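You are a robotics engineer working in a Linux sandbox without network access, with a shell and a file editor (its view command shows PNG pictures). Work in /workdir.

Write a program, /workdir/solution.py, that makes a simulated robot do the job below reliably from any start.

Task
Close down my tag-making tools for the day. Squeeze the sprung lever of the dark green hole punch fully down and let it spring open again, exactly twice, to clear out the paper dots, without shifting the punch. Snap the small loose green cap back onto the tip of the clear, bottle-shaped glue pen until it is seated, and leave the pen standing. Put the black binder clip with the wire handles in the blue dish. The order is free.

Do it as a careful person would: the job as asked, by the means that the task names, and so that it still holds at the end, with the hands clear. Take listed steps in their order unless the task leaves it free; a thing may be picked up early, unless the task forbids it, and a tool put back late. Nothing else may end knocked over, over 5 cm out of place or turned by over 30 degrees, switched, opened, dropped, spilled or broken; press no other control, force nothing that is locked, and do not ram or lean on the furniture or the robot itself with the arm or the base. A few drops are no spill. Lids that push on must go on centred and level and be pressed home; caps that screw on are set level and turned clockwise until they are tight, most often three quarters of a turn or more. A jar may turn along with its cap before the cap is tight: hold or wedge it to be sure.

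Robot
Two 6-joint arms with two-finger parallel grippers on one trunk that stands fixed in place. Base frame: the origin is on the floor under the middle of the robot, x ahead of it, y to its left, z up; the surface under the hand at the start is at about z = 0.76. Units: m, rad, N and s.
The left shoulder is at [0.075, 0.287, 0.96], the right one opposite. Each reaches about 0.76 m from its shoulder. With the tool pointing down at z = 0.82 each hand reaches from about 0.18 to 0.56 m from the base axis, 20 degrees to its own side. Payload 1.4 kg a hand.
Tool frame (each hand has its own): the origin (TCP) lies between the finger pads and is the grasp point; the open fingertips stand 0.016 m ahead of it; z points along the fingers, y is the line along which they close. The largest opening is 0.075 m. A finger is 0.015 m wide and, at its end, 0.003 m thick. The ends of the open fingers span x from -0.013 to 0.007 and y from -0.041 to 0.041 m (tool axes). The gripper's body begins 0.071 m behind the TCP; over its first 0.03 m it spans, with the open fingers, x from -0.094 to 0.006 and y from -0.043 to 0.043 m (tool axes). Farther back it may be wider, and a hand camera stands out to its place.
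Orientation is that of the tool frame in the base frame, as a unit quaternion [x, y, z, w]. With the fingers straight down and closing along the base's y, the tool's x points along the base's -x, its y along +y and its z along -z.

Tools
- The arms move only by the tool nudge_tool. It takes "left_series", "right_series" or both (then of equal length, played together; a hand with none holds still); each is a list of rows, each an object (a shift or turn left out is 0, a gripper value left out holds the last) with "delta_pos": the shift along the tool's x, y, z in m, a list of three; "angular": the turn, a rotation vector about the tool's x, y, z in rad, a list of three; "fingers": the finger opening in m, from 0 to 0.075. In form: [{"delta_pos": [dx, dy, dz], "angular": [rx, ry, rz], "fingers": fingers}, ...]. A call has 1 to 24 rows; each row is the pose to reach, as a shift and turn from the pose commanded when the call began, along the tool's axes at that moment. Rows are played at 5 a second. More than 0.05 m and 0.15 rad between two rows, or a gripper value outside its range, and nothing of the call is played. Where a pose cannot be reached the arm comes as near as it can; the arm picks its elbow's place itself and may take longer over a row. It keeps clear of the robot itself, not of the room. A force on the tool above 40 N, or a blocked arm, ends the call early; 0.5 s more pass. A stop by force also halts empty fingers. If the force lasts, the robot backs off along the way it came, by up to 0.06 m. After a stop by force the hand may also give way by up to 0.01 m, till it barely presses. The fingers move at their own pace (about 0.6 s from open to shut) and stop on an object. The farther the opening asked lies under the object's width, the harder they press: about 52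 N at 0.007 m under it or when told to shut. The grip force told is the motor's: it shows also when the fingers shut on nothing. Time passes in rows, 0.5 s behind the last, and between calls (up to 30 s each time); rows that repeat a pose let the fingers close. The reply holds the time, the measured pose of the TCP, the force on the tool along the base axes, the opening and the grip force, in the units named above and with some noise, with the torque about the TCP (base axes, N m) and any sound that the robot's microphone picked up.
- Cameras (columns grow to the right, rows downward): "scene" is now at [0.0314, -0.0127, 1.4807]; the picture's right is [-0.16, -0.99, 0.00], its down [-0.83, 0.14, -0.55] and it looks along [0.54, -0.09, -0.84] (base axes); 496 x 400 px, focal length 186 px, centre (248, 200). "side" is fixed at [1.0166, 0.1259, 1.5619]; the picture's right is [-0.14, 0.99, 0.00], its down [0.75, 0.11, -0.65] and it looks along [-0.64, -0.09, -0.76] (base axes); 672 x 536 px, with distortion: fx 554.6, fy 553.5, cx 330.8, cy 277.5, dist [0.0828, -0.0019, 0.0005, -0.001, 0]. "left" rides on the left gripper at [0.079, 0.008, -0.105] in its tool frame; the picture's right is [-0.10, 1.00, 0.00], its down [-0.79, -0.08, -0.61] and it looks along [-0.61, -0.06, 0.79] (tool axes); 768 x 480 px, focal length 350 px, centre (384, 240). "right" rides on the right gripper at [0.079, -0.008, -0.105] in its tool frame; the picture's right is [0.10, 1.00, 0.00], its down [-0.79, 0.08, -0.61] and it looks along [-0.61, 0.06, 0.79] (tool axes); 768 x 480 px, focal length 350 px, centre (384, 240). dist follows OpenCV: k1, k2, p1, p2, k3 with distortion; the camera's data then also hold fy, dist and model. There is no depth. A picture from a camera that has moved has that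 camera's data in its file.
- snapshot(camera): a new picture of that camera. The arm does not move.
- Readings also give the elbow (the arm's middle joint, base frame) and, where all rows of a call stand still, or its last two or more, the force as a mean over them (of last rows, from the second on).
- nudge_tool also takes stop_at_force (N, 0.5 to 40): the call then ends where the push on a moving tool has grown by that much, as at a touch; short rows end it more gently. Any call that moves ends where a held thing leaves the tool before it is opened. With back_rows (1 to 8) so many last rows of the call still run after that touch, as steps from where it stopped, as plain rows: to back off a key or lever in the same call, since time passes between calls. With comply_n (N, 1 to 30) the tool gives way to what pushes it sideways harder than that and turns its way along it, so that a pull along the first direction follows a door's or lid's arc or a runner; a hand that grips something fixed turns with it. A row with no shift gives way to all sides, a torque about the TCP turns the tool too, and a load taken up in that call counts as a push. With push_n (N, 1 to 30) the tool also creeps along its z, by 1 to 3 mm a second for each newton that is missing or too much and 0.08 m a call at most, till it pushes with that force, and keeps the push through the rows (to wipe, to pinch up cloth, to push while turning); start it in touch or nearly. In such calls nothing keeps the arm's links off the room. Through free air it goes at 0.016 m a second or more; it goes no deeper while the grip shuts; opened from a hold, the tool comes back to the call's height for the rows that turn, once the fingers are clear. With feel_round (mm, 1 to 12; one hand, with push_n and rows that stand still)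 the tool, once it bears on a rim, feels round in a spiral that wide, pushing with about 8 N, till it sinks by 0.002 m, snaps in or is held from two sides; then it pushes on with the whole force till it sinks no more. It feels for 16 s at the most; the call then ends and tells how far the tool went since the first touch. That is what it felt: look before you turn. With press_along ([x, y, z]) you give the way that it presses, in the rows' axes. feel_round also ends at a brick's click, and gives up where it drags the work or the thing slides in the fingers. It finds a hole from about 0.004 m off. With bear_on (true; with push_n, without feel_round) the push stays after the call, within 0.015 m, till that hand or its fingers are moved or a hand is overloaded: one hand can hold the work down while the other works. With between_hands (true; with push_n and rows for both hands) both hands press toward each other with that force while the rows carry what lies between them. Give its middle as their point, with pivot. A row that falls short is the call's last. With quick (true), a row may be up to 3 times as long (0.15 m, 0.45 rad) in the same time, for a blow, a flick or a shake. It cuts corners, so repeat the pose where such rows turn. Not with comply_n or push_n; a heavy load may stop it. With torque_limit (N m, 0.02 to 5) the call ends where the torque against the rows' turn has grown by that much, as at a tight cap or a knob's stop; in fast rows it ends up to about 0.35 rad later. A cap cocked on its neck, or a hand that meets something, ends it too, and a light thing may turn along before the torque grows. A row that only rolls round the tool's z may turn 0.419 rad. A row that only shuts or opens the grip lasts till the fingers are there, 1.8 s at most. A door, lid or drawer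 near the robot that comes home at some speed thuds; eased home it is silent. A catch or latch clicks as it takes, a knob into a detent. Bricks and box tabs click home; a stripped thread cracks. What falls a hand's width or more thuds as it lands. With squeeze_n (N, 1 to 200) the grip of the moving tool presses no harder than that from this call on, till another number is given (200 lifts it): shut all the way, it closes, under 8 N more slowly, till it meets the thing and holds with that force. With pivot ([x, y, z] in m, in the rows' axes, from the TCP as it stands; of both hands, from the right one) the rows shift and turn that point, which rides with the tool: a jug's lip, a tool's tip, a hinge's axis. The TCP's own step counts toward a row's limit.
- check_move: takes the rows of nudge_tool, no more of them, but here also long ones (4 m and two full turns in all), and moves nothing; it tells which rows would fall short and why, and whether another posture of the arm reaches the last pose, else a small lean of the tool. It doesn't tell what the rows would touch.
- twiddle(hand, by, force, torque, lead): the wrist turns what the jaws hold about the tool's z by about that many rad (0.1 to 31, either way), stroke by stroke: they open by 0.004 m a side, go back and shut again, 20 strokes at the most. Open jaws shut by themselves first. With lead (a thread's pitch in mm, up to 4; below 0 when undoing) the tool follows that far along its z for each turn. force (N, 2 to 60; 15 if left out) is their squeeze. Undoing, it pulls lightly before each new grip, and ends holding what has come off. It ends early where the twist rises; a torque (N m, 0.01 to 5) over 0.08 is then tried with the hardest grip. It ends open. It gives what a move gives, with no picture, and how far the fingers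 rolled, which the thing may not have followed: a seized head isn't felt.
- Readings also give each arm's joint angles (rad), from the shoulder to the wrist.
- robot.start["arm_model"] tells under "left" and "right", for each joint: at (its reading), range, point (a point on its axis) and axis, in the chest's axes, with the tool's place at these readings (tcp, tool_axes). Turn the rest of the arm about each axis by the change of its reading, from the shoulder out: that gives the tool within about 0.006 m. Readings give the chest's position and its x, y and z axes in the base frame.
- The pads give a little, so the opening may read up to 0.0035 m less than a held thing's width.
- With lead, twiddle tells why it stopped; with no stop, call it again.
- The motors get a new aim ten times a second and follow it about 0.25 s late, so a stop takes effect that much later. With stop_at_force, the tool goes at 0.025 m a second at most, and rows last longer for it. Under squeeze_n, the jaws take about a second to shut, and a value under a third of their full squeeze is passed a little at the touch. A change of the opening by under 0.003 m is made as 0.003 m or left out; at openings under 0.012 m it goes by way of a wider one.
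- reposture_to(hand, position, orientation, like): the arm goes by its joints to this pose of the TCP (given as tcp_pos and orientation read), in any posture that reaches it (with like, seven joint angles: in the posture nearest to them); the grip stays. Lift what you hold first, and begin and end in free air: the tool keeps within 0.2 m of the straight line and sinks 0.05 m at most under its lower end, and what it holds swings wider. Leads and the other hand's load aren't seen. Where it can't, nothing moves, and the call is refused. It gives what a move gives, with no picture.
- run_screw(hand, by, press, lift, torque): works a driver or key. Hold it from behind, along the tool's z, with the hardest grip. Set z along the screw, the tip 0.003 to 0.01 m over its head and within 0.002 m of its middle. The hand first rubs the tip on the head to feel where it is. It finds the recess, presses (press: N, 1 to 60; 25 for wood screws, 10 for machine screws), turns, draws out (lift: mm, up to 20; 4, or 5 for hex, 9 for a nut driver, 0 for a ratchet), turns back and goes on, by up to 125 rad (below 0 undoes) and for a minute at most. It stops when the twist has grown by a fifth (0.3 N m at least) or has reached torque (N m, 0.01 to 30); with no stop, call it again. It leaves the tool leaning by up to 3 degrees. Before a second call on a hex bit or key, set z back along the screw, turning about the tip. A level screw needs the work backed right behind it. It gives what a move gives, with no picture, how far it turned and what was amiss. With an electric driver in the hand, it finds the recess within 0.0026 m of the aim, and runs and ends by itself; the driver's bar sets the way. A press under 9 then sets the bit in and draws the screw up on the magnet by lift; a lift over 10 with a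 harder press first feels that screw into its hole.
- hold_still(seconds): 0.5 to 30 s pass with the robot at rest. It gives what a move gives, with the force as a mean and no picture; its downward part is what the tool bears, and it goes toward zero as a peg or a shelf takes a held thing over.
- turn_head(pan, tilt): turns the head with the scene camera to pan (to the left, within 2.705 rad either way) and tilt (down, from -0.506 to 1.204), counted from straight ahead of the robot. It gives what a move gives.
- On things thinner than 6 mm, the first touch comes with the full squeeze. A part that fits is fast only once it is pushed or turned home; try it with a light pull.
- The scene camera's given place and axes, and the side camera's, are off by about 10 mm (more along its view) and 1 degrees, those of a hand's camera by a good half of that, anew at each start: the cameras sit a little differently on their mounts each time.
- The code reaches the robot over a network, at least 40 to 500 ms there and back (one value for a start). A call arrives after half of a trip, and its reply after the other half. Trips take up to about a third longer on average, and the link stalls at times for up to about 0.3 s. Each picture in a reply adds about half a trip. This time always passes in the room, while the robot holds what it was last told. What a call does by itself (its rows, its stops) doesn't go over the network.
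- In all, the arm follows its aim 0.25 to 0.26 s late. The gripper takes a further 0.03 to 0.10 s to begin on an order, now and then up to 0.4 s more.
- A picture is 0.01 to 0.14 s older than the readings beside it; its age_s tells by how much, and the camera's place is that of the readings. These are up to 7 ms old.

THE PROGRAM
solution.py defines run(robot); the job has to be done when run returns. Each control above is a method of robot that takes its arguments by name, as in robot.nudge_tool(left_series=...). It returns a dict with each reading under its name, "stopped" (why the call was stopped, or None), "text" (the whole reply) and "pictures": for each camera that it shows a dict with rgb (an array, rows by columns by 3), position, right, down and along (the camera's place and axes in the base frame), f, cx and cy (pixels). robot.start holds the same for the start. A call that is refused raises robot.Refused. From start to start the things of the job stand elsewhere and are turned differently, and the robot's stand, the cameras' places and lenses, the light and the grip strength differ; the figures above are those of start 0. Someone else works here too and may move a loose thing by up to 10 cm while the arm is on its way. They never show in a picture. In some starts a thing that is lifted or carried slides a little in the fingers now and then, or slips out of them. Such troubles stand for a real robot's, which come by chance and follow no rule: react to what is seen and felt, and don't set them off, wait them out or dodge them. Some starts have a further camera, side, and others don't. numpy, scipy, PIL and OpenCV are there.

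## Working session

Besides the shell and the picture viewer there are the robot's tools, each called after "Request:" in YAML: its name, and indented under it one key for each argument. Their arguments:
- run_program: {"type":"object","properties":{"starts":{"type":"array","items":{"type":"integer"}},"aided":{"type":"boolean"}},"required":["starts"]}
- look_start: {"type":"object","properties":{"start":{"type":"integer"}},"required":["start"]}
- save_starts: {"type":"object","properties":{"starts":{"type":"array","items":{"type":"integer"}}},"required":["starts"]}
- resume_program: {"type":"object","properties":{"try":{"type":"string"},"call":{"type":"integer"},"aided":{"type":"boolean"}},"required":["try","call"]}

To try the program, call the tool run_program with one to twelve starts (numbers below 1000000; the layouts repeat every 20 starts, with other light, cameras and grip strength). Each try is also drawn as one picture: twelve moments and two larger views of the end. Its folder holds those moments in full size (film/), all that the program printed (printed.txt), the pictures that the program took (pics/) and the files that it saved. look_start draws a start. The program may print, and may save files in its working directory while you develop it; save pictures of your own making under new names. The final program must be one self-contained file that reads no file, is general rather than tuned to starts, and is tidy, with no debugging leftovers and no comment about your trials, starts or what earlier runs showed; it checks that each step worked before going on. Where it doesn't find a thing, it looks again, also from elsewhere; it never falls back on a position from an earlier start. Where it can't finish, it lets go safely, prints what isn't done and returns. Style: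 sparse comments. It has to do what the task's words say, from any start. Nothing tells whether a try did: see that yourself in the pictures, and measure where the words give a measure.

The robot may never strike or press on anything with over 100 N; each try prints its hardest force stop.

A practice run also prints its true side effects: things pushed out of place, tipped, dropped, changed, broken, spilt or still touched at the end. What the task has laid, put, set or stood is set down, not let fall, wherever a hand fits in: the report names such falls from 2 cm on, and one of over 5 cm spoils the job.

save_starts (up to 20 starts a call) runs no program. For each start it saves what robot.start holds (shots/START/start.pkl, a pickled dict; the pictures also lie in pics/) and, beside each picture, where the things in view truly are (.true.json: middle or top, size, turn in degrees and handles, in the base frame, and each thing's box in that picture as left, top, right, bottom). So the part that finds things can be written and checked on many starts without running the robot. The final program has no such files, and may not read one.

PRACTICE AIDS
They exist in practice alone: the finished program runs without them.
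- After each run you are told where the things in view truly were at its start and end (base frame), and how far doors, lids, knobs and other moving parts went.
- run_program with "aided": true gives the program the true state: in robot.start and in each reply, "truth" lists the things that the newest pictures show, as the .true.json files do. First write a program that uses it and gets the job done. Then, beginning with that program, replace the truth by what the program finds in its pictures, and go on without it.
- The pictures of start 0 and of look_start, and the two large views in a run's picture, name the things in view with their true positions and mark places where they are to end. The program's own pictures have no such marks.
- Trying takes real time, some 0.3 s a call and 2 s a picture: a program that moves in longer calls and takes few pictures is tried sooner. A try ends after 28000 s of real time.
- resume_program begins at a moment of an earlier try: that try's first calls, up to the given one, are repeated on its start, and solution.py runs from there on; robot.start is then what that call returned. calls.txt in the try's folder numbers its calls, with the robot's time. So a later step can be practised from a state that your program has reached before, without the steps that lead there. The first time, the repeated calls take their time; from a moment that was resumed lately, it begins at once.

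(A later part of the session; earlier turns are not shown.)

Request:
run_program:
  starts: [7430,7431,7432,7433,7434,7435,7436,7437,7438,7439]

```text
start 7430: the program ran to its end; ended at 318 s after 185 calls; force stops 0; side effects: none; picture: runs/050_start7430/film.png
truly, at the start (base frame, m): punch lever middle [0.333, -0.191, 0.81], turned to -0.0 degrees (shut 0.0, open 22.0); glue pen middle [0.525, 0.03, 0.817], turned -136.0 degrees; binder clip middle [0.573, 0.057, 0.768], turned 51.0 degrees; blue sorting dish middle [0.595, 0.177, 0.776], turned -57.0 degrees; one-hole punch middle [0.322, -0.18, 0.78], turned -135.0 degrees; cap of the glue pen middle [0.481, -0.014, 0.769], turned -135.0 degrees; stapler arm middle [0.461, -0.359, 0.774], turned to -0.0 degrees (shut 0.0, open 7.0); staple magazine middle [0.444, -0.373, 0.774], turned to -0.0 degrees (shut 0.0, open 4.0); rose-gold stapler middle [0.437, -0.382, 0.774], turned -32.0 degrees; cream hang card with a checked header middle [0.582, -0.235, 0.762], turned -130.0 degrees; brown kraft card middle [0.475, -0.388, 0.76], turned -101.0 degrees; plain white card middle [0.608, -0.244, 0.76], turned -142.0 degrees; aged tan card middle [0.547, -0.356, 0.761], turned -180.0 degrees; blue side tab of the game carton middle [0.661, -0.14, 0.772], turned to -0.0 degrees (shut -5.0, open 150.0); strip of tape backing middle [0.555, -0.381, 0.762], its own corners [[0.557, -0.366, 0.763], [0.546, -0.392, 0.762], [0.552, -0.396, 0.762], [0.564, -0.368, 0.763]], 100% lying open; strip of white gauze middle [0.223, -0.477, 0.761], its own corners [[0.257, -0.412, 0.761], [0.16, -0.521, 0.76], [0.187, -0.544, 0.76], [0.283, -0.434, 0.762]], 96% lying open
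truly, at the end (base frame, m): punch lever middle [0.333, -0.191, 0.81], turned to -0.0 degrees (shut 0.0, open 22.0); glue pen middle [0.51, 0.0, 0.817], turned -136.0 degrees; binder clip middle [0.589, 0.178, 0.772], turned 77.0 degrees; blue sorting dish middle [0.595, 0.177, 0.776], turned -57.0 degrees; strip of white gauze middle [0.223, -0.477, 0.761], its own corners [[0.257, -0.412, 0.761], [0.16, -0.521, 0.76], [0.187, -0.544, 0.76], [0.283, -0.434, 0.762]], 96% lying open; rose-gold stapler middle [0.437, -0.382, 0.774], turned -32.0 degrees; art brush middle [0.35, -0.612, 0.765], turned -45.0 degrees; staple magazine middle [0.444, -0.373, 0.774], turned to -0.0 degrees (shut 0.0, open 4.0); pale yellow card middle [0.456, -0.495, 0.76], turned -141.0 degrees; stapler arm middle [0.461, -0.359, 0.774], turned to -0.0 degrees (shut 0.0, open 7.0); brown kraft card middle [0.475, -0.388, 0.76], turned -101.0 degrees; cut-out tea card middle [0.488, -0.555, 0.764], turned -149.0 degrees; open white scrap box middle [0.512, -0.565, 0.782], turned -139.0 degrees; narrow dust flap of the white box middle [0.553, -0.515, 0.81], turned to -0.0 degrees (shut 155.0, open 0.0); piece of inked corrugated board middle [0.55, -0.486, 0.762], turned -135.0 degrees; strip of peeled liner middle [0.545, -0.497, 0.764], turned -152.0 degrees
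truly, parts that move: punch lever turns from 0 (shut) to 22 (open) degrees: -0 at the start, -0 to 22 on the way, -0 at the end; stapler arm turns from 0 (shut) to 7 (open) degrees: -0 at the start, -0 to -0 on the way, -0 at the end; staple magazine turns from 0 (shut) to 4 (open) degrees: -0 at the start, -0 to -0 on the way, -0 at the end; blue side tab of the game carton turns from -5 (shut) to 150 (open) degrees: -0 at the start, -0 to -0 on the way, -0 at the end; narrow dust flap of the white box turns from 155 (shut) to 0 (open) degrees: -0 at the start, -0 to -0 on the way, -0 at the end; barcode flap of the game carton turns from -5 (shut) to 150 (open) degrees: -0 at the start, -0 to -0 on the way, -0 at the end

start 7431: the program ran to its end; ended at 267 s after 177 calls; force stops 0; side effects: none; picture: runs/050_start7431/film.png
truly, at the start (base frame, m): punch lever middle [0.333, -0.191, 0.81], turned to -0.0 degrees (shut 0.0, open 22.0); glue pen middle [0.484, -0.078, 0.817], turned -177.0 degrees; binder clip middle [0.452, 0.066, 0.768], turned -134.0 degrees; blue sorting dish middle [0.532, 0.134, 0.776], turned 154.0 degrees; one-hole punch middle [0.322, -0.18, 0.78], turned -135.0 degrees; cap of the glue pen middle [0.481, -0.014, 0.769], turned -135.0 degrees; stapler arm middle [0.461, -0.359, 0.774], turned to -0.0 degrees (shut 0.0, open 7.0); staple magazine middle [0.444, -0.373, 0.774], turned to -0.0 degrees (shut 0.0, open 4.0); rose-gold stapler middle [0.437, -0.382, 0.774], turned -32.0 degrees; cream hang card with a checked header middle [0.582, -0.235, 0.762], turned -130.0 degrees; brown kraft card middle [0.475, -0.388, 0.76], turned -101.0 degrees; plain white card middle [0.608, -0.244, 0.76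], turned -142.0 degrees; aged tan card middle [0.547, -0.356, 0.761], turned -180.0 degrees; strip of white gauze middle [0.223, -0.477, 0.761], its own corners [[0.257, -0.412, 0.761], [0.16, -0.521, 0.76], [0.187, -0.544, 0.76], [0.283, -0.434, 0.762]], 96% lying open; blue side tab of the game carton middle [0.661, -0.14, 0.772], turned to -0.0 degrees (shut -5.0, open 150.0); strip of tape backing middle [0.555, -0.381, 0.762], its own corners [[0.557, -0.366, 0.763], [0.546, -0.392, 0.762], [0.552, -0.396, 0.762], [0.564, -0.368, 0.763]], 100% lying open
truly, at the end (base frame, m): punch lever middle [0.333, -0.191, 0.81], turned to -0.0 degrees (shut 0.0, open 22.0); glue pen middle [0.485, -0.079, 0.817], turned -177.0 degrees; binder clip middle [0.535, 0.132, 0.772], turned -109.0 degrees; blue sorting dish middle [0.532, 0.134, 0.776], turned 154.0 degrees; strip of white gauze middle [0.223, -0.477, 0.761], its own corners [[0.257, -0.412, 0.761], [0.16, -0.521, 0.76], [0.187, -0.544, 0.76], [0.283, -0.434, 0.762]], 96% lying open; art brush middle [0.35, -0.612, 0.765], turned -45.0 degrees; rose-gold stapler middle [0.437, -0.382, 0.774], turned -32.0 degrees; staple magazine middle [0.444, -0.373, 0.774], turned to -0.0 degrees (shut 0.0, open 4.0); pale yellow card middle [0.456, -0.495, 0.76], turned -141.0 degrees; stapler arm middle [0.461, -0.359, 0.774], turned to -0.0 degrees (shut 0.0, open 7.0); brown kraft card middle [0.475, -0.388, 0.76], turned -101.0 degrees; cut-out tea card middle [0.488, -0.555, 0.764], turned -149.0 degrees; open white scrap box middle [0.512, -0.565, 0.782], turned -139.0 degrees; narrow dust flap of the white box middle [0.553, -0.515, 0.81], turned to -0.0 degrees (shut 155.0, open 0.0); one-hole punch middle [0.322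, -0.18, 0.78], turned -135.0 degrees; piece of inked corrugated board middle [0.55, -0.486, 0.762], turned -135.0 degrees
truly, parts that move: punch lever turns from 0 (shut) to 22 (open) degrees: -0 at the start, -0 to 22 on the way, -0 at the end; stapler arm turns from 0 (shut) to 7 (open) degrees: -0 at the start, -0 to -0 on the way, -0 at the end; staple magazine turns from 0 (shut) to 4 (open) degrees: -0 at the start, -0 to -0 on the way, -0 at the end; blue side tab of the game carton turns from -5 (shut) to 150 (open) degrees: -0 at the start, -0 to -0 on the way, -0 at the end; narrow dust flap of the white box turns from 155 (shut) to 0 (open) degrees: -0 at the start, -0 to -0 on the way, -0 at the end; barcode flap of the game carton turns from -5 (shut) to 150 (open) degrees: -0 at the start, -0 to -0 on the way, -0 at the end

start 7432: the program ran to its end; ended at 390 s after 294 calls; force stops 0; side effects: none; picture: runs/050_start7432/film.png
truly, at the start (base frame, m): punch lever middle [0.262, -0.191, 0.81], turned to -0.0 degrees (shut 0.0, open 22.0); glue pen middle [0.347, -0.17, 0.817], turned 0.0 degrees; binder clip middle [0.546, 0.045, 0.768], turned -134.0 degrees; blue sorting dish middle [0.537, 0.198, 0.776], turned -37.0 degrees; one-hole punch middle [0.251, -0.18, 0.78], turned -135.0 degrees; stapler arm middle [0.39, -0.359, 0.774], turned to -0.0 degrees (shut 0.0, open 7.0); cap of the glue pen middle [0.41, -0.014, 0.769], turned -135.0 degrees; staple magazine middle [0.373, -0.373, 0.774], turned to -0.0 degrees (shut 0.0, open 4.0); rose-gold stapler middle [0.366, -0.382, 0.774], turned -32.0 degrees; cream hang card with a checked header middle [0.511, -0.235, 0.762], turned -130.0 degrees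; brown kraft card middle [0.404, -0.388, 0.76], turned -101.0 degrees; aged tan card middle [0.477, -0.356, 0.761], turned -180.0 degrees; plain white card middle [0.538, -0.244, 0.76], turned -142.0 degrees; strip of tape backing middle [0.485, -0.381, 0.762], its own corners [[0.486, -0.366, 0.763], [0.475, -0.392, 0.762], [0.482, -0.396, 0.762], [0.493, -0.368, 0.763]], 100% lying open; thin torn strip middle [0.525, -0.383, 0.76], its own corners [[0.53, -0.36, 0.76], [0.511, -0.402, 0.76], [0.514, -0.405, 0.76], [0.53, -0.384, 0.76]], 100% lying open; windmill postage stamp middle [0.587, -0.266, 0.762], turned -131.0 degrees
truly, at the end (base frame, m): punch lever middle [0.262, -0.191, 0.81], turned to -0.0 degrees (shut 0.0, open 22.0); glue pen middle [0.346, -0.171, 0.817], turned -1.0 degrees; binder clip middle [0.544, 0.197, 0.772], turned -103.0 degrees; blue sorting dish middle [0.537, 0.198, 0.776], turned -37.0 degrees; strip of white gauze middle [0.152, -0.477, 0.761], its own corners [[0.186, -0.412, 0.761], [0.089, -0.521, 0.76], [0.116, -0.544, 0.76], [0.213, -0.434, 0.762]], 96% lying open; rose-gold stapler middle [0.366, -0.382, 0.774], turned -32.0 degrees; pale yellow card middle [0.385, -0.495, 0.76], turned -141.0 degrees; staple magazine middle [0.373, -0.373, 0.774], turned to -0.0 degrees (shut 0.0, open 4.0); art brush middle [0.279, -0.612, 0.765], turned -45.0 degrees; stapler arm middle [0.39, -0.359, 0.774], turned to -0.0 degrees (shut 0.0, open 7.0); brown kraft card middle [0.404, -0.388, 0.76], turned -101.0 degrees; cut-out tea card middle [0.417, -0.555, 0.764], turned -149.0 degrees; narrow dust flap of the white box middle [0.482, -0.515, 0.81], turned to -0.0 degrees (shut 155.0, open 0.0); open white scrap box middle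 [0.442, -0.565, 0.782], turned -139.0 degrees; piece of inked corrugated board middle [0.479, -0.486, 0.762], turned -135.0 degrees; strip of peeled liner middle [0.475, -0.497, 0.764], turned -152.0 degrees
truly, parts that move: punch lever turns from 0 (shut) to 22 (open) degrees: -0 at the start, -0 to 22 on the way, -0 at the end; stapler arm turns from 0 (shut) to 7 (open) degrees: -0 at the start, -0 to -0 on the way, -0 at the end; staple magazine turns from 0 (shut) to 4 (open) degrees: -0 at the start, -0 to -0 on the way, -0 at the end; narrow dust flap of the white box turns from 155 (shut) to 0 (open) degrees: -0 at the start, -0 to -0 on the way, -0 at the end; barcode flap of the game carton turns from -5 (shut) to 150 (open) degrees: -0 at the start, -0 to -0 on the way, -0 at the end; blue side tab of the game carton turns from -5 (shut) to 150 (open) degrees: -0 at the start, -0 to -0 on the way, -0 at the end

start 7433: the program ran to its end; ended at 271 s after 175 calls; force stops 0; side effects: none; picture: runs/050_start7433/film.png
truly, at the start (base frame, m): punch lever middle [0.297, -0.226, 0.81], turned to -0.0 degrees (shut 0.0, open 22.0); glue pen middle [0.385, -0.194, 0.817], turned 170.0 degrees; binder clip middle [0.503, 0.149, 0.768], turned -91.0 degrees; blue sorting dish middle [0.643, 0.127, 0.776], turned 49.0 degrees; one-hole punch middle [0.286, -0.216, 0.78], turned -135.0 degrees; stapler arm middle [0.426, -0.394, 0.774], turned to -0.0 degrees (shut 0.0, open 7.0); staple magazine middle [0.408, -0.408, 0.774], turned to -0.0 degrees (shut 0.0, open 4.0); rose-gold stapler middle [0.402, -0.417, 0.774], turned -32.0 degrees; cap of the glue pen middle [0.445, -0.049, 0.769], turned -135.0 degrees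; brown kraft card middle [0.439, -0.424, 0.76], turned -101.0 degrees; cream hang card with a checked header middle [0.547, -0.27, 0.762], turned -130.0 degrees; aged tan card middle [0.512, -0.391, 0.761], turned -180.0 degrees; plain white card middle [0.573, -0.279, 0.76], turned -142.0 degrees; strip of tape backing middle [0.52, -0.416, 0.762], its own corners [[0.522, -0.402, 0.763], [0.51, -0.427, 0.762], [0.517, -0.432, 0.762], [0.528, -0.404, 0.763]], 100% lying open; thin torn strip middle [0.561, -0.418, 0.76], its own corners [[0.565, -0.395, 0.76], [0.546, -0.438, 0.76], [0.549, -0.44, 0.76], [0.565, -0.42, 0.76]], 100% lying open; blue side tab of the game carton middle [0.626, -0.175, 0.772], turned to -0.0 degrees (shut -5.0, open 150.0)
truly, at the end (base frame, m): punch lever middle [0.298, -0.226, 0.81], turned to -0.0 degrees (shut 0.0, open 22.0); glue pen middle [0.385, -0.194, 0.817], turned 171.0 degrees; binder clip middle [0.647, 0.125, 0.772], turned -106.0 degrees; blue sorting dish middle [0.643, 0.127, 0.776], turned 49.0 degrees; strip of white gauze middle [0.187, -0.513, 0.761], its own corners [[0.221, -0.447, 0.761], [0.124, -0.556, 0.76], [0.152, -0.579, 0.76], [0.248, -0.469, 0.762]], 96% lying open; rose-gold stapler middle [0.402, -0.417, 0.774], turned -32.0 degrees; staple magazine middle [0.408, -0.408, 0.774], turned to -0.0 degrees (shut 0.0, open 4.0); pale yellow card middle [0.421, -0.53, 0.76], turned -141.0 degrees; stapler arm middle [0.426, -0.394, 0.774], turned to -0.0 degrees (shut 0.0, open 7.0); art brush middle [0.315, -0.647, 0.765], turned -45.0 degrees; brown kraft card middle [0.439, -0.424, 0.76], turned -101.0 degrees; cut-out tea card middle [0.452, -0.59, 0.764], turned -149.0 degrees; narrow dust flap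 of the white box middle [0.518, -0.55, 0.81], turned to -0.0 degrees (shut 155.0, open 0.0); open white scrap box middle [0.477, -0.601, 0.782], turned -139.0 degrees; cap of the glue pen middle [0.385, -0.194, 0.87], turned -148.0 degrees; piece of inked corrugated board middle [0.515, -0.522, 0.762], turned -135.0 degrees
truly, parts that move: punch lever turns from 0 (shut) to 22 (open) degrees: -0 at the start, -0 to 22 on the way, -0 at the end; stapler arm turns from 0 (shut) to 7 (open) degrees: -0 at the start, -0 to -0 on the way, -0 at the end; staple magazine turns from 0 (shut) to 4 (open) degrees: -0 at the start, -0 to -0 on the way, -0 at the end; blue side tab of the game carton turns from -5 (shut) to 150 (open) degrees: -0 at the start, -0 to -0 on the way, -0 at the end; narrow dust flap of the white box turns from 155 (shut) to 0 (open) degrees: -0 at the start, -0 to -0 on the way, -0 at the end; barcode flap of the game carton turns from -5 (shut) to 150 (open) degrees: -0 at the start, -0 to -0 on the way, -0 at the end

start 7434: the program ran to its end; ended at 244 s after 184 calls; force stops 0; side effects: none; picture: runs/050_start7434/film.png
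truly, at the start (base frame, m): punch lever middle [0.333, -0.12, 0.81], turned to -0.0 degrees (shut 0.0, open 22.0); glue pen middle [0.557, 0.014, 0.817], turned -157.0 degrees; binder clip middle [0.409, 0.108, 0.768], turned -82.0 degrees; blue sorting dish middle [0.566, 0.215, 0.776], turned -118.0 degrees; one-hole punch middle [0.322, -0.11, 0.78], turned -135.0 degrees; cap of the glue pen middle [0.481, 0.057, 0.769], turned -135.0 degrees; staple magazine middle [0.444, -0.302, 0.774], turned to -0.0 degrees (shut 0.0, open 4.0); stapler arm middle [0.461, -0.288, 0.774], turned to -0.0 degrees (shut 0.0, open 7.0); rose-gold stapler middle [0.437, -0.311, 0.774], turned -32.0 degrees; brown kraft card middle [0.475, -0.318, 0.76], turned -101.0 degrees; cream hang card with a checked header middle [0.582, -0.164, 0.762], turned -130.0 degrees; aged tan card middle [0.547, -0.285, 0.761], turned -180.0 degrees; strip of white gauze middle [0.223, -0.407, 0.761], its own corners [[0.257, -0.341, 0.761], [0.16, -0.45, 0.76], [0.187, -0.473, 0.76], [0.283, -0.363, 0.762]], 96% lying open; plain white card middle [0.608, -0.173, 0.76], turned -142.0 degrees; strip of tape backing middle [0.555, -0.31, 0.762], its own corners [[0.557, -0.296, 0.763], [0.546, -0.321, 0.762], [0.552, -0.326, 0.762], [0.564, -0.298, 0.763]], 100% lying open; pale yellow card middle [0.456, -0.424, 0.76], turned -141.0 degrees
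truly, at the end (base frame, m): punch lever middle [0.333, -0.12, 0.81], turned to -0.0 degrees (shut 0.0, open 22.0); glue pen middle [0.558, 0.014, 0.817], turned -157.0 degrees; binder clip middle [0.57, 0.214, 0.772], turned -99.0 degrees; blue sorting dish middle [0.566, 0.215, 0.776], turned -118.0 degrees; strip of white gauze middle [0.223, -0.407, 0.761], its own corners [[0.257, -0.341, 0.761], [0.16, -0.45, 0.76], [0.187, -0.473, 0.76], [0.283, -0.363, 0.762]], 96% lying open; art brush middle [0.35, -0.541, 0.765], turned -45.0 degrees; pale yellow card middle [0.456, -0.424, 0.76], turned -141.0 degrees; rose-gold stapler middle [0.437, -0.311, 0.774], turned -32.0 degrees; cut-out tea card middle [0.488, -0.484, 0.764], turned -149.0 degrees; staple magazine middle [0.444, -0.302, 0.774], turned to -0.0 degrees (shut 0.0, open 4.0); open white scrap box middle [0.513, -0.495, 0.782], turned -139.0 degrees; narrow dust flap of the white box middle [0.553, -0.444, 0.81], turned to -0.0 degrees (shut 155.0, open 0.0); stapler arm middle [0.461, -0.288, 0.774], turned to -0.0 degrees (shut 0.0, open 7.0); cut-out ticket card middle [0.525, -0.524, 0.764], turned -123.0 degrees; brown kraft card middle [0.475, -0.318, 0.76], turned -101.0 degrees; strip of peeled liner middle [0.546, -0.426, 0.764], turned -152.0 degrees
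truly, parts that move: punch lever turns from 0 (shut) to 22 (open) degrees: -0 at the start, -0 to 22 on the way, -0 at the end; staple magazine turns from 0 (shut) to 4 (open) degrees: -0 at the start, -0 to -0 on the way, -0 at the end; stapler arm turns from 0 (shut) to 7 (open) degrees: -0 at the start, -0 to -0 on the way, -0 at the end; narrow dust flap of the white box turns from 155 (shut) to 0 (open) degrees: -0 at the start, -0 to -0 on the way, -0 at the end; blue side tab of the game carton turns from -5 (shut) to 150 (open) degrees: -0 at the start, -0 to -0 on the way, -0 at the end; barcode flap of the game carton turns from -5 (shut) to 150 (open) degrees: -0 at the start, -0 to -0 on the way, -0 at the end

start 7435: the program ran to its end; ended at 273 s after 172 calls; force stops 0; side effects: none; picture: runs/050_start7435/film.png
truly, at the start (base frame, m): punch lever middle [0.57, -0.15, 0.81], turned to -0.0 degrees (shut 0.0, open 22.0); glue pen middle [0.42, -0.022, 0.817], turned 6.0 degrees; binder clip middle [0.451, 0.147, 0.768], turned 57.0 degrees; blue sorting dish middle [0.623, 0.196, 0.776], turned -10.0 degrees; cap of the glue pen middle [0.55, 0.08, 0.769], turned -90.0 degrees
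truly, at the end (base frame, m): punch lever middle [0.572, -0.15, 0.81], turned to -0.0 degrees (shut 0.0, open 22.0); glue pen middle [0.421, -0.023, 0.817], turned 6.0 degrees; binder clip middle [0.616, 0.195, 0.772], turned 79.0 degrees; blue sorting dish middle [0.623, 0.196, 0.776], turned -10.0 degrees
truly, parts that move: punch lever turns from 0 (shut) to 22 (open) degrees: -0 at the start, -0 to 22 on the way, -0 at the end; blue side tab of the game carton turns from -5 (shut) to 150 (open) degrees: -0 at the start, -0 to -0 on the way, -0 at the end; barcode flap of the game carton turns from -5 (shut) to 150 (open) degrees: -0 at the start, -0 to -0 on the way, -0 at the end; stapler arm turns from 0 (shut) to 7 (open) degrees: -0 at the start, -0 to -0 on the way, -0 at the end; staple magazine turns from 0 (shut) to 4 (open) degrees: -0 at the start, -0 to -0 on the way, -0 at the end

start 7436: the program ran to its end; ended at 294 s after 186 calls; force stops 0; side effects: none; picture: runs/050_start7436/film.png
truly, at the start (base frame, m): punch lever middle [0.297, -0.156, 0.81], turned to -0.0 degrees (shut 0.0, open 22.0); glue pen middle [0.324, -0.02, 0.817], turned 79.0 degrees; binder clip middle [0.575, 0.052, 0.768], turned 49.0 degrees; blue sorting dish middle [0.489, 0.164, 0.776], turned -102.0 degrees; one-hole punch middle [0.286, -0.145, 0.78], turned -135.0 degrees; cap of the glue pen middle [0.445, 0.021, 0.769], turned -135.0 degrees; stapler arm middle [0.426, -0.324, 0.774], turned to -0.0 degrees (shut 0.0, open 7.0); staple magazine middle [0.408, -0.337, 0.774], turned to -0.0 degrees (shut 0.0, open 4.0); rose-gold stapler middle [0.402, -0.347, 0.774], turned -32.0 degrees; cream hang card with a checked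 header middle [0.547, -0.199, 0.762], turned -130.0 degrees; brown kraft card middle [0.439, -0.353, 0.76], turned -101.0 degrees; aged tan card middle [0.512, -0.32, 0.761], turned -180.0 degrees; plain white card middle [0.573, -0.209, 0.76], turned -142.0 degrees; strip of tape backing middle [0.52, -0.346, 0.762], its own corners [[0.522, -0.331, 0.763], [0.51, -0.357, 0.762], [0.517, -0.361, 0.762], [0.528, -0.333, 0.763]], 100% lying open; blue side tab of the game carton middle [0.626, -0.104, 0.772], turned to -0.0 degrees (shut -5.0, open 150.0); windmill postage stamp middle [0.622, -0.23, 0.762], turned -131.0 degrees
truly, at the end (base frame, m): punch lever middle [0.298, -0.155, 0.81], turned to -0.0 degrees (shut 0.0, open 22.0); glue pen middle [0.324, -0.02, 0.817], turned 78.0 degrees; binder clip middle [0.482, 0.165, 0.772], turned 73.0 degrees; blue sorting dish middle [0.489, 0.164, 0.776], turned -102.0 degrees; art brush middle [0.315, -0.576, 0.765], turned -45.0 degrees; pale yellow card middle [0.421, -0.46, 0.76], turned -141.0 degrees; rose-gold stapler middle [0.402, -0.347, 0.774], turned -32.0 degrees; cut-out tea card middle [0.452, -0.519, 0.764], turned -149.0 degrees; staple magazine middle [0.408, -0.337, 0.774], turned to -0.0 degrees (shut 0.0, open 4.0); open white scrap box middle [0.477, -0.53, 0.782], turned -139.0 degrees; stapler arm middle [0.426, -0.324, 0.774], turned to -0.0 degrees (shut 0.0, open 7.0); narrow dust flap of the white box middle [0.518, -0.48, 0.81], turned to -0.0 degrees (shut 155.0, open 0.0); brown kraft card middle [0.439, -0.353, 0.76], turned -101.0 degrees; cut-out ticket card middle [0.49, -0.56, 0.764], turned -123.0 degrees; strip of peeled liner middle [0.51, -0.461, 0.764], turned -152.0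 degrees; piece of inked corrugated board middle [0.515, -0.451, 0.762], turned -135.0 degrees
truly, parts that move: punch lever turns from 0 (shut) to 22 (open) degrees: -0 at the start, -0 to 22 on the way, -0 at the end; stapler arm turns from 0 (shut) to 7 (open) degrees: -0 at the start, -0 to -0 on the way, -0 at the end; staple magazine turns from 0 (shut) to 4 (open) degrees: -0 at the start, -0 to -0 on the way, -0 at the end; blue side tab of the game carton turns from -5 (shut) to 150 (open) degrees: -0 at the start, -0 to -0 on the way, -0 at the end; narrow dust flap of the white box turns from 155 (shut) to 0 (open) degrees: -0 at the start, -0 to -0 on the way, -0 at the end; barcode flap of the game carton turns from -5 (shut) to 150 (open) degrees: -0 at the start, -0 to -0 on the way, -0 at the end

start 7437: the program ran to its end; ended at 292 s after 176 calls; force stops 0; side effects: none; picture: runs/050_start7437/film.png
truly, at the start (base frame, m): punch lever middle [0.297, -0.085, 0.81], turned to -0.0 degrees (shut 0.0, open 22.0); glue pen middle [0.365, 0.067, 0.817], turned -97.0 degrees; binder clip middle [0.644, 0.193, 0.768], turned 85.0 degrees; blue sorting dish middle [0.545, 0.284, 0.776], turned -149.0 degrees; one-hole punch middle [0.286, -0.074, 0.78], turned -135.0 degrees; cap of the glue pen middle [0.445, 0.092, 0.769], turned -135.0 degrees; stapler arm middle [0.426, -0.253, 0.774], turned to -0.0 degrees (shut 0.0, open 7.0); staple magazine middle [0.408, -0.267, 0.774], turned to -0.0 degrees (shut 0.0, open 4.0); rose-gold stapler middle [0.402, -0.276, 0.774], turned -32.0 degrees; brown kraft card middle [0.439, -0.282, 0.76], turned -101.0 degrees; cream hang card with a checked header middle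 [0.547, -0.128, 0.762], turned -130.0 degrees; aged tan card middle [0.512, -0.25, 0.761], turned -180.0 degrees; plain white card middle [0.573, -0.138, 0.76], turned -142.0 degrees; strip of tape backing middle [0.52, -0.275, 0.762], its own corners [[0.522, -0.26, 0.763], [0.51, -0.286, 0.762], [0.517, -0.29, 0.762], [0.528, -0.262, 0.763]], 100% lying open; blue side tab of the game carton middle [0.626, -0.033, 0.772], turned to -0.0 degrees (shut -5.0, open 150.0); barcode flap of the game carton middle [0.665, 0.045, 0.772], turned to -0.0 degrees (shut -5.0, open 150.0)
truly, at the end (base frame, m): punch lever middle [0.298, -0.084, 0.81], turned to -0.0 degrees (shut 0.0, open 22.0); glue pen middle [0.365, 0.067, 0.817], turned -97.0 degrees; binder clip middle [0.537, 0.282, 0.774], turned 87.0 degrees; blue sorting dish middle [0.545, 0.284, 0.776], turned -149.0 degrees; art brush middle [0.315, -0.506, 0.765], turned -45.0 degrees; pale yellow card middle [0.421, -0.389, 0.76], turned -141.0 degrees; cut-out tea card middle [0.452, -0.449, 0.764], turned -149.0 degrees; open white scrap box middle [0.477, -0.459, 0.782], turned -139.0 degrees; rose-gold stapler middle [0.402, -0.276, 0.774], turned -32.0 degrees; cut-out ticket card middle [0.49, -0.489, 0.764], turned -123.0 degrees; narrow dust flap of the white box middle [0.518, -0.409, 0.81], turned to -0.0 degrees (shut 155.0, open 0.0); staple magazine middle [0.408, -0.267, 0.774], turned to -0.0 degrees (shut 0.0, open 4.0); cap of the craft glue middle [0.574, -0.433, 0.884], turned 177.0 degrees; strip of peeled liner middle [0.51, -0.39, 0.764], turned -152.0 degrees; brown kraft card middle [0.439, -0.282, 0.76], turned -101.0 degrees; stapler arm middle [0.426, -0.253, 0.774], turned to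 -0.0 degrees (shut 0.0, open 7.0)
truly, parts that move: punch lever turns from 0 (shut) to 22 (open) degrees: -0 at the start, -0 to 22 on the way, -0 at the end; stapler arm turns from 0 (shut) to 7 (open) degrees: -0 at the start, -0 to -0 on the way, -0 at the end; staple magazine turns from 0 (shut) to 4 (open) degrees: -0 at the start, -0 to -0 on the way, -0 at the end; blue side tab of the game carton turns from -5 (shut) to 150 (open) degrees: -0 at the start, -0 to -0 on the way, -0 at the end; barcode flap of the game carton turns from -5 (shut) to 150 (open) degrees: -0 at the start, -0 to -0 on the way, -0 at the end; narrow dust flap of the white box turns from 155 (shut) to 0 (open) degrees: -0 at the start, -0 to -0 on the way, -0 at the end

start 7438: the program ran to its end; ended at 271 s after 197 calls; force stops 0; side effects: none; picture: runs/050_start7438/film.png
truly, at the start (base frame, m): punch lever middle [0.297, -0.085, 0.81], turned to -0.0 degrees (shut 0.0, open 22.0); glue pen middle [0.455, 0.021, 0.817], turned -166.0 degrees; binder clip middle [0.39, 0.163, 0.768], turned -33.0 degrees; blue sorting dish middle [0.666, 0.378, 0.776], turned -180.0 degrees; art brush middle [0.315, -0.506, 0.765], turned -45.0 degrees; pale yellow card middle [0.421, -0.389, 0.76], turned -141.0 degrees; rose-gold stapler middle [0.402, -0.276, 0.774], turned -32.0 degrees; cut-out tea card middle [0.452, -0.449, 0.764], turned -149.0 degrees; staple magazine middle [0.408, -0.267, 0.774], turned to -0.0 degrees (shut 0.0, open 4.0); narrow dust flap of the white box middle [0.518, -0.409, 0.81], turned to -0.0 degrees (shut 155.0, open 0.0); open white scrap box middle [0.477, -0.459, 0.782], turned -139.0 degrees; cap of the glue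 pen middle [0.445, 0.092, 0.769], turned -135.0 degrees; stapler arm middle [0.426, -0.253, 0.774], turned to -0.0 degrees (shut 0.0, open 7.0); brown kraft card middle [0.439, -0.282, 0.76], turned -101.0 degrees; cut-out ticket card middle [0.49, -0.489, 0.764], turned -123.0 degrees; strip of peeled liner middle [0.51, -0.39, 0.764], turned -152.0 degrees
truly, at the end (base frame, m): punch lever middle [0.298, -0.085, 0.81], turned to -0.0 degrees (shut 0.0, open 22.0); glue pen middle [0.456, 0.02, 0.817], turned -166.0 degrees; binder clip middle [0.659, 0.375, 0.772], turned 98.0 degrees; blue sorting dish middle [0.666, 0.378, 0.776], turned -180.0 degrees; art brush middle [0.315, -0.506, 0.765], turned -45.0 degrees; pale yellow card middle [0.421, -0.389, 0.76], turned -141.0 degrees; cut-out tea card middle [0.452, -0.449, 0.764], turned -149.0 degrees; open white scrap box middle [0.477, -0.459, 0.782], turned -139.0 degrees; rose-gold stapler middle [0.402, -0.276, 0.774], turned -32.0 degrees; cut-out ticket card middle [0.49, -0.489, 0.764], turned -123.0 degrees; narrow dust flap of the white box middle [0.518, -0.409, 0.81], turned to -0.0 degrees (shut 155.0, open 0.0); cap of the craft glue middle [0.574, -0.433, 0.884], turned 177.0 degrees; staple magazine middle [0.408, -0.267, 0.774], turned to -0.0 degrees (shut 0.0, open 4.0); strip of peeled liner middle [0.51, -0.39, 0.764], turned -152.0 degrees; piece of inked corrugated board middle [0.515, -0.38, 0.762], turned -135.0 degrees; brown kraft card middle [0.439, -0.282, 0.76], turned -101.0 degrees
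truly, parts that move: punch lever turns from 0 (shut) to 22 (open) degrees: -0 at the start, -0 to 22 on the way, -0 at the end; staple magazine turns from 0 (shut) to 4 (open) degrees: -0 at the start, -0 to -0 on the way, -0 at the end; narrow dust flap of the white box turns from 155 (shut) to 0 (open) degrees: -0 at the start, -0 to -0 on the way, -0 at the end; stapler arm turns from 0 (shut) to 7 (open) degrees: -0 at the start, -0 to -0 on the way, -0 at the end; blue side tab of the game carton turns from -5 (shut) to 150 (open) degrees: -0 at the start, -0 to -0 on the way, -0 at the end; barcode flap of the game carton turns from -5 (shut) to 150 (open) degrees: -0 at the start, -0 to -0 on the way, -0 at the end

start 7439: the program ran to its end; ended at 299 s after 179 calls; force stops 0; side effects: none; picture: runs/050_start7439/film.png
truly, at the start (base frame, m): punch lever middle [0.333, -0.191, 0.81], turned to -0.0 degrees (shut 0.0, open 22.0); glue pen middle [0.462, -0.144, 0.817], turned 3.0 degrees; binder clip middle [0.526, 0.082, 0.768], turned 74.0 degrees; blue sorting dish middle [0.614, 0.158, 0.776], turned 48.0 degrees; one-hole punch middle [0.322, -0.18, 0.78], turned -135.0 degrees; cap of the glue pen middle [0.481, -0.014, 0.769], turned -135.0 degrees; staple magazine middle [0.444, -0.373, 0.774], turned to -0.0 degrees (shut 0.0, open 4.0); stapler arm middle [0.461, -0.359, 0.774], turned to -0.0 degrees (shut 0.0, open 7.0); rose-gold stapler middle [0.437, -0.382, 0.774], turned -32.0 degrees; brown kraft card middle [0.475, -0.388, 0.76], turned -101.0 degrees; strip of white gauze middle [0.223, -0.477, 0.761], its own corners [[0.257, -0.412, 0.761], [0.16, -0.521, 0.76], [0.187, -0.544, 0.76], [0.283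, -0.434, 0.762]], 96% lying open; cream hang card with a checked header middle [0.582, -0.235, 0.762], turned -130.0 degrees; aged tan card middle [0.547, -0.356, 0.761], turned -180.0 degrees; plain white card middle [0.608, -0.244, 0.76], turned -142.0 degrees; strip of tape backing middle [0.555, -0.381, 0.762], its own corners [[0.557, -0.366, 0.763], [0.546, -0.392, 0.762], [0.552, -0.396, 0.762], [0.564, -0.368, 0.763]], 100% lying open; pale yellow card middle [0.456, -0.495, 0.76], turned -141.0 degrees
truly, at the end (base frame, m): punch lever middle [0.333, -0.191, 0.81], turned to -0.0 degrees (shut 0.0, open 22.0); glue pen middle [0.463, -0.148, 0.817], turned 4.0 degrees; binder clip middle [0.606, 0.16, 0.772], turned 75.0 degrees; blue sorting dish middle [0.614, 0.158, 0.776], turned 48.0 degrees; strip of white gauze middle [0.223, -0.477, 0.761], its own corners [[0.257, -0.412, 0.761], [0.16, -0.521, 0.76], [0.187, -0.544, 0.76], [0.283, -0.434, 0.762]], 96% lying open; art brush middle [0.35, -0.612, 0.765], turned -45.0 degrees; rose-gold stapler middle [0.437, -0.382, 0.774], turned -32.0 degrees; staple magazine middle [0.444, -0.373, 0.774], turned to -0.0 degrees (shut 0.0, open 4.0); pale yellow card middle [0.456, -0.495, 0.76], turned -141.0 degrees; stapler arm middle [0.461, -0.359, 0.774], turned to -0.0 degrees (shut 0.0, open 7.0); brown kraft card middle [0.475, -0.388, 0.76], turned -101.0 degrees; cut-out tea card middle [0.488, -0.555, 0.764], turned -149.0 degrees; open white scrap box middle [0.512, -0.565, 0.782], turned -139.0 degrees; narrow dust flap of the white box middle [0.553, -0.515, 0.81], turned to -0.0 degrees (shut 155.0, open 0.0); piece of inked corrugated board middle [0.55, -0.486, 0.762], turned -135.0 degrees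; cut-out ticket card middle [0.525, -0.595, 0.764], turned -123.0 degrees
truly, parts that move: punch lever turns from 0 (shut) to 22 (open) degrees: -0 at the start, -0 to 22 on the way, -0 at the end; staple magazine turns from 0 (shut) to 4 (open) degrees: -0 at the start, -0 to -0 on the way, -0 at the end; stapler arm turns from 0 (shut) to 7 (open) degrees: -0 at the start, -0 to -0 on the way, -0 at the end; narrow dust flap of the white box turns from 155 (shut) to 0 (open) degrees: -0 at the start, -0 to -0 on the way, -0 at the end; barcode flap of the game carton turns from -5 (shut) to 150 (open) degrees: -0 at the start, -0 to -0 on the way, -0 at the end; blue side tab of the game carton turns from -5 (shut) to 150 (open) degrees: -0 at the start, -0 to -0 on the way, -0 at the end
```

```bash
cd /workdir && cmp solution.py final_c.py && echo same && ls -d */ | head -50 && cat dev/t63.py && cat dev/endsheet.py && cat dev/picsheet.py
```

```text
same
__pycache__/
dev/
pics/
runs/
shots/
src/
src_v0/
src_v1/
src_v2/
src_v3/
src_v4/
src_v5/
src_v6/
src_v7/
src_v8/
start0/
v/
import sys, glob, json, os, re
import numpy as np
for d in sorted(glob.glob('runs/045_*')+glob.glob('runs/046_*')):
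    calls=[l.split() for l in open(d+'/calls.txt') if l[0].isdigit()]
    names=[c[3] for c in calls]
    # runs of nudges between snapshots
    seq=''; n=0
    for x in names:
        if x=='snapshot': seq+=f'{n} '; n=0
        elif x=='nudge_tool': n+=1
        elif x=='hold_still': seq+='H'
    print(d[-3:], names.count('snapshot'), ' '.join(seq.split()[16:]), '|', n)
import sys, glob, json, os, numpy as np, cv2
from PIL import Image, ImageDraw
run = sys.argv[1]
dirs = sorted(glob.glob(f'runs/{run}_start*'))
rows = []
for d in dirs:
    pics = sorted(glob.glob(d + '/pics/*.png'))
    tiles = []
    for f in pics[-3:]:
        im = Image.open(f).convert('RGB')
        a = np.asarray(im).astype(float)
        tiles.append((os.path.basename(f), im))
    rows.append((d, tiles))
W, H = 320, 200
cols = 2
sheet = Image.new('RGB', (W * 3 * cols, H * ((len(rows) + cols - 1) // cols)))
for i, (d, tiles) in enumerate(rows):
    for j, (n, im) in enumerate(tiles):
        t = im.crop((384 - 160, 240 - 190, 384 + 160, 240 + 10)) if j else im.resize((W, H))
        ImageDraw.Draw(t).text((3, 3), d.split('start')[1] + ' ' + n, fill=(255, 255, 0))
        sheet.paste(t, ((i % cols) * 3 * W + j * W, (i // cols) * H))
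sheet.save('v/end.png')
import sys, glob, os
from PIL import Image, ImageDraw
d, a, b = sys.argv[1], int(sys.argv[2]), int(sys.argv[3])
pics = sorted(glob.glob(f'runs/{d}/pics/*.png'))[a:b]
W, H, cols = 480, 300, 4
sheet = Image.new('RGB', (W * cols, H * ((len(pics) + cols - 1) // cols)))
for i, f in enumerate(pics):
    t = Image.open(f).convert('RGB').resize((W, H))
    ImageDraw.Draw(t).text((3, 3), os.path.basename(f), fill=(255, 255, 0))
    sheet.paste(t, ((i % cols) * W, (i // cols) * H))
sheet.save('v/a.png')
```

```bash
cd /workdir && sed -i "s#glob.glob('runs/045_\*')+glob.glob('runs/046_\*')#glob.glob('runs/'+sys.argv[1]+'_*')#" dev/t63.py && python3 dev/t63.py 050 && python3 dev/endsheet.py 050 && ls runs/050_start7432 runs/050_start7432/pics && cat runs/050_start7432/printed.txt
```

```text
430 36 2 3 1 1 3 6 3 30 2 3 1 6 2 5 3 1 20 21 2 2 | 1
431 37 2 3 1 1 3 7 3 25 2 3 1 6 2 4 2 2 1 19 20 2 2 | 1
432 54 2 3 1 1 2 6 1 24 1 1 4 2 2 31 1 1 12 1 1 2 3 1 1 3 6 23 3 1 6 2 4 2 2 1 20 24 4 1 | 1
433 35 2 3 1 1 3 5 26 4 1 6 2 5 2 2 1 20 22 2 2 | 1
434 36 2 3 1 1 3 5 1 28 1 3 1 7 2 5 3 1 22 23 3 1 | 1
435 36 2 3 1 1 4 6 28 2 3 1 8 3 5 2 2 1 17 17 2 2 | 1
436 41 2 3 1 1 3 7 24 3 1 2 1 1 1 3 1 7 1 4 2 2 1 23 21 3 1 | 1
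437 35 2 3 1 1 5 8 23 4 1 8 2 4 2 2 1 20 21 2 2 | 2
438 42 2 3 1 1 2 7 1 25 1 3 3 1 1 2 3 1 6 3 4 2 2 1 22 21 3 1 | 1
439 38 2 3 1 1 4 8 2 1 23 2 3 1 6 2 4 2 2 1 20 21 2 2 | 1
runs/050_start7432:
calls.txt
film
film.png
pics
printed.txt
solution.py

runs/050_start7432/pics:
000_left.json
000_left.png
000_right.json
000_right.png
000_scene.json
000_scene.png
000_side.json
000_side.png
004_left.json
004_left.png
006_left.json
006_left.png
008_left.json
008_left.png
011_left.json
011_left.png
013_left.json
013_left.png
015_left.json
015_left.png
018_left.json
018_left.png
020_left.json
020_left.png
024_right.json
024_right.png
027_right.json
027_right.png
029_right.json
029_right.png
032_right.json
032_right.png
034_right.json
034_right.png
037_right.json
037_right.png
039_right.json
039_right.png
041_right.json
041_right.png
049_right.json
049_right.png
054_right.json
054_right.png
056_right.json
056_right.png
059_right.json
059_right.png
063_right.json
063_right.png
072_right.json
072_right.png
074_right.json
074_right.png
104_right.json
104_right.png
107_right.json
107_right.png
109_right.json
109_right.png
116_right.json
116_right.png
119_right.json
119_right.png
123_right.json
123_right.png
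159_right.json
159_right.png
161_right.json
161_right.png
163_right.json
163_right.png
178_right.json
178_right.png
180_right.json
180_right.png
183_right.json
183_right.png
190_right.json
190_right.png
195_right.json
195_right.png
197_right.json
197_right.png
199_right.json
199_right.png
204_right.json
204_right.png
212_right.json
212_right.png
239_left.json
239_left.png
244_left.json
244_left.png
246_left.json
246_left.png
255_left.json
255_left.png
258_left.json
258_left.png
264_left.json
264_left.png
269_right.json
269_right.png
272_right.json
272_right.png
274_right.json
274_right.png
297_right.json
297_right.png
323_right.json
323_right.png
329_left.json
329_left.png
331_left.json
331_left.png
```

View /workdir/v/end.png

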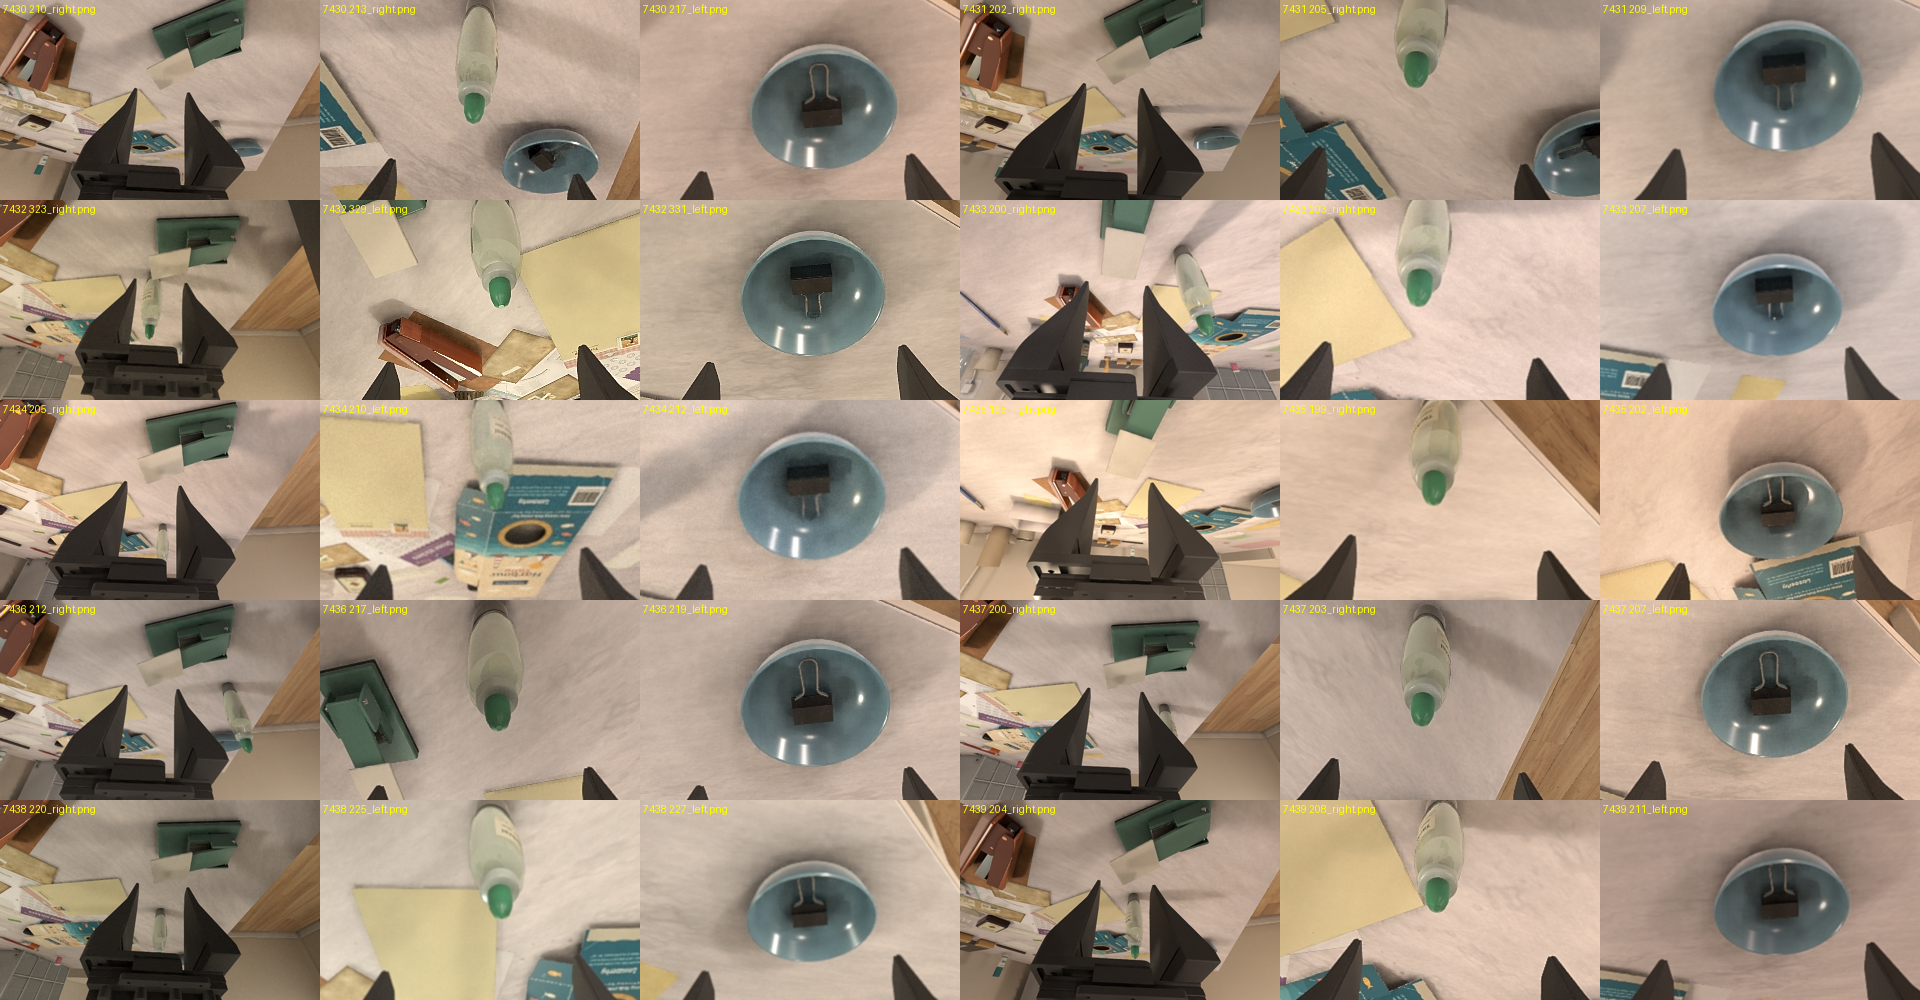

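```bash
cd /workdir && python3 dev/picsheet.py 050_start7432 20 44
```

```text
(no output)
```

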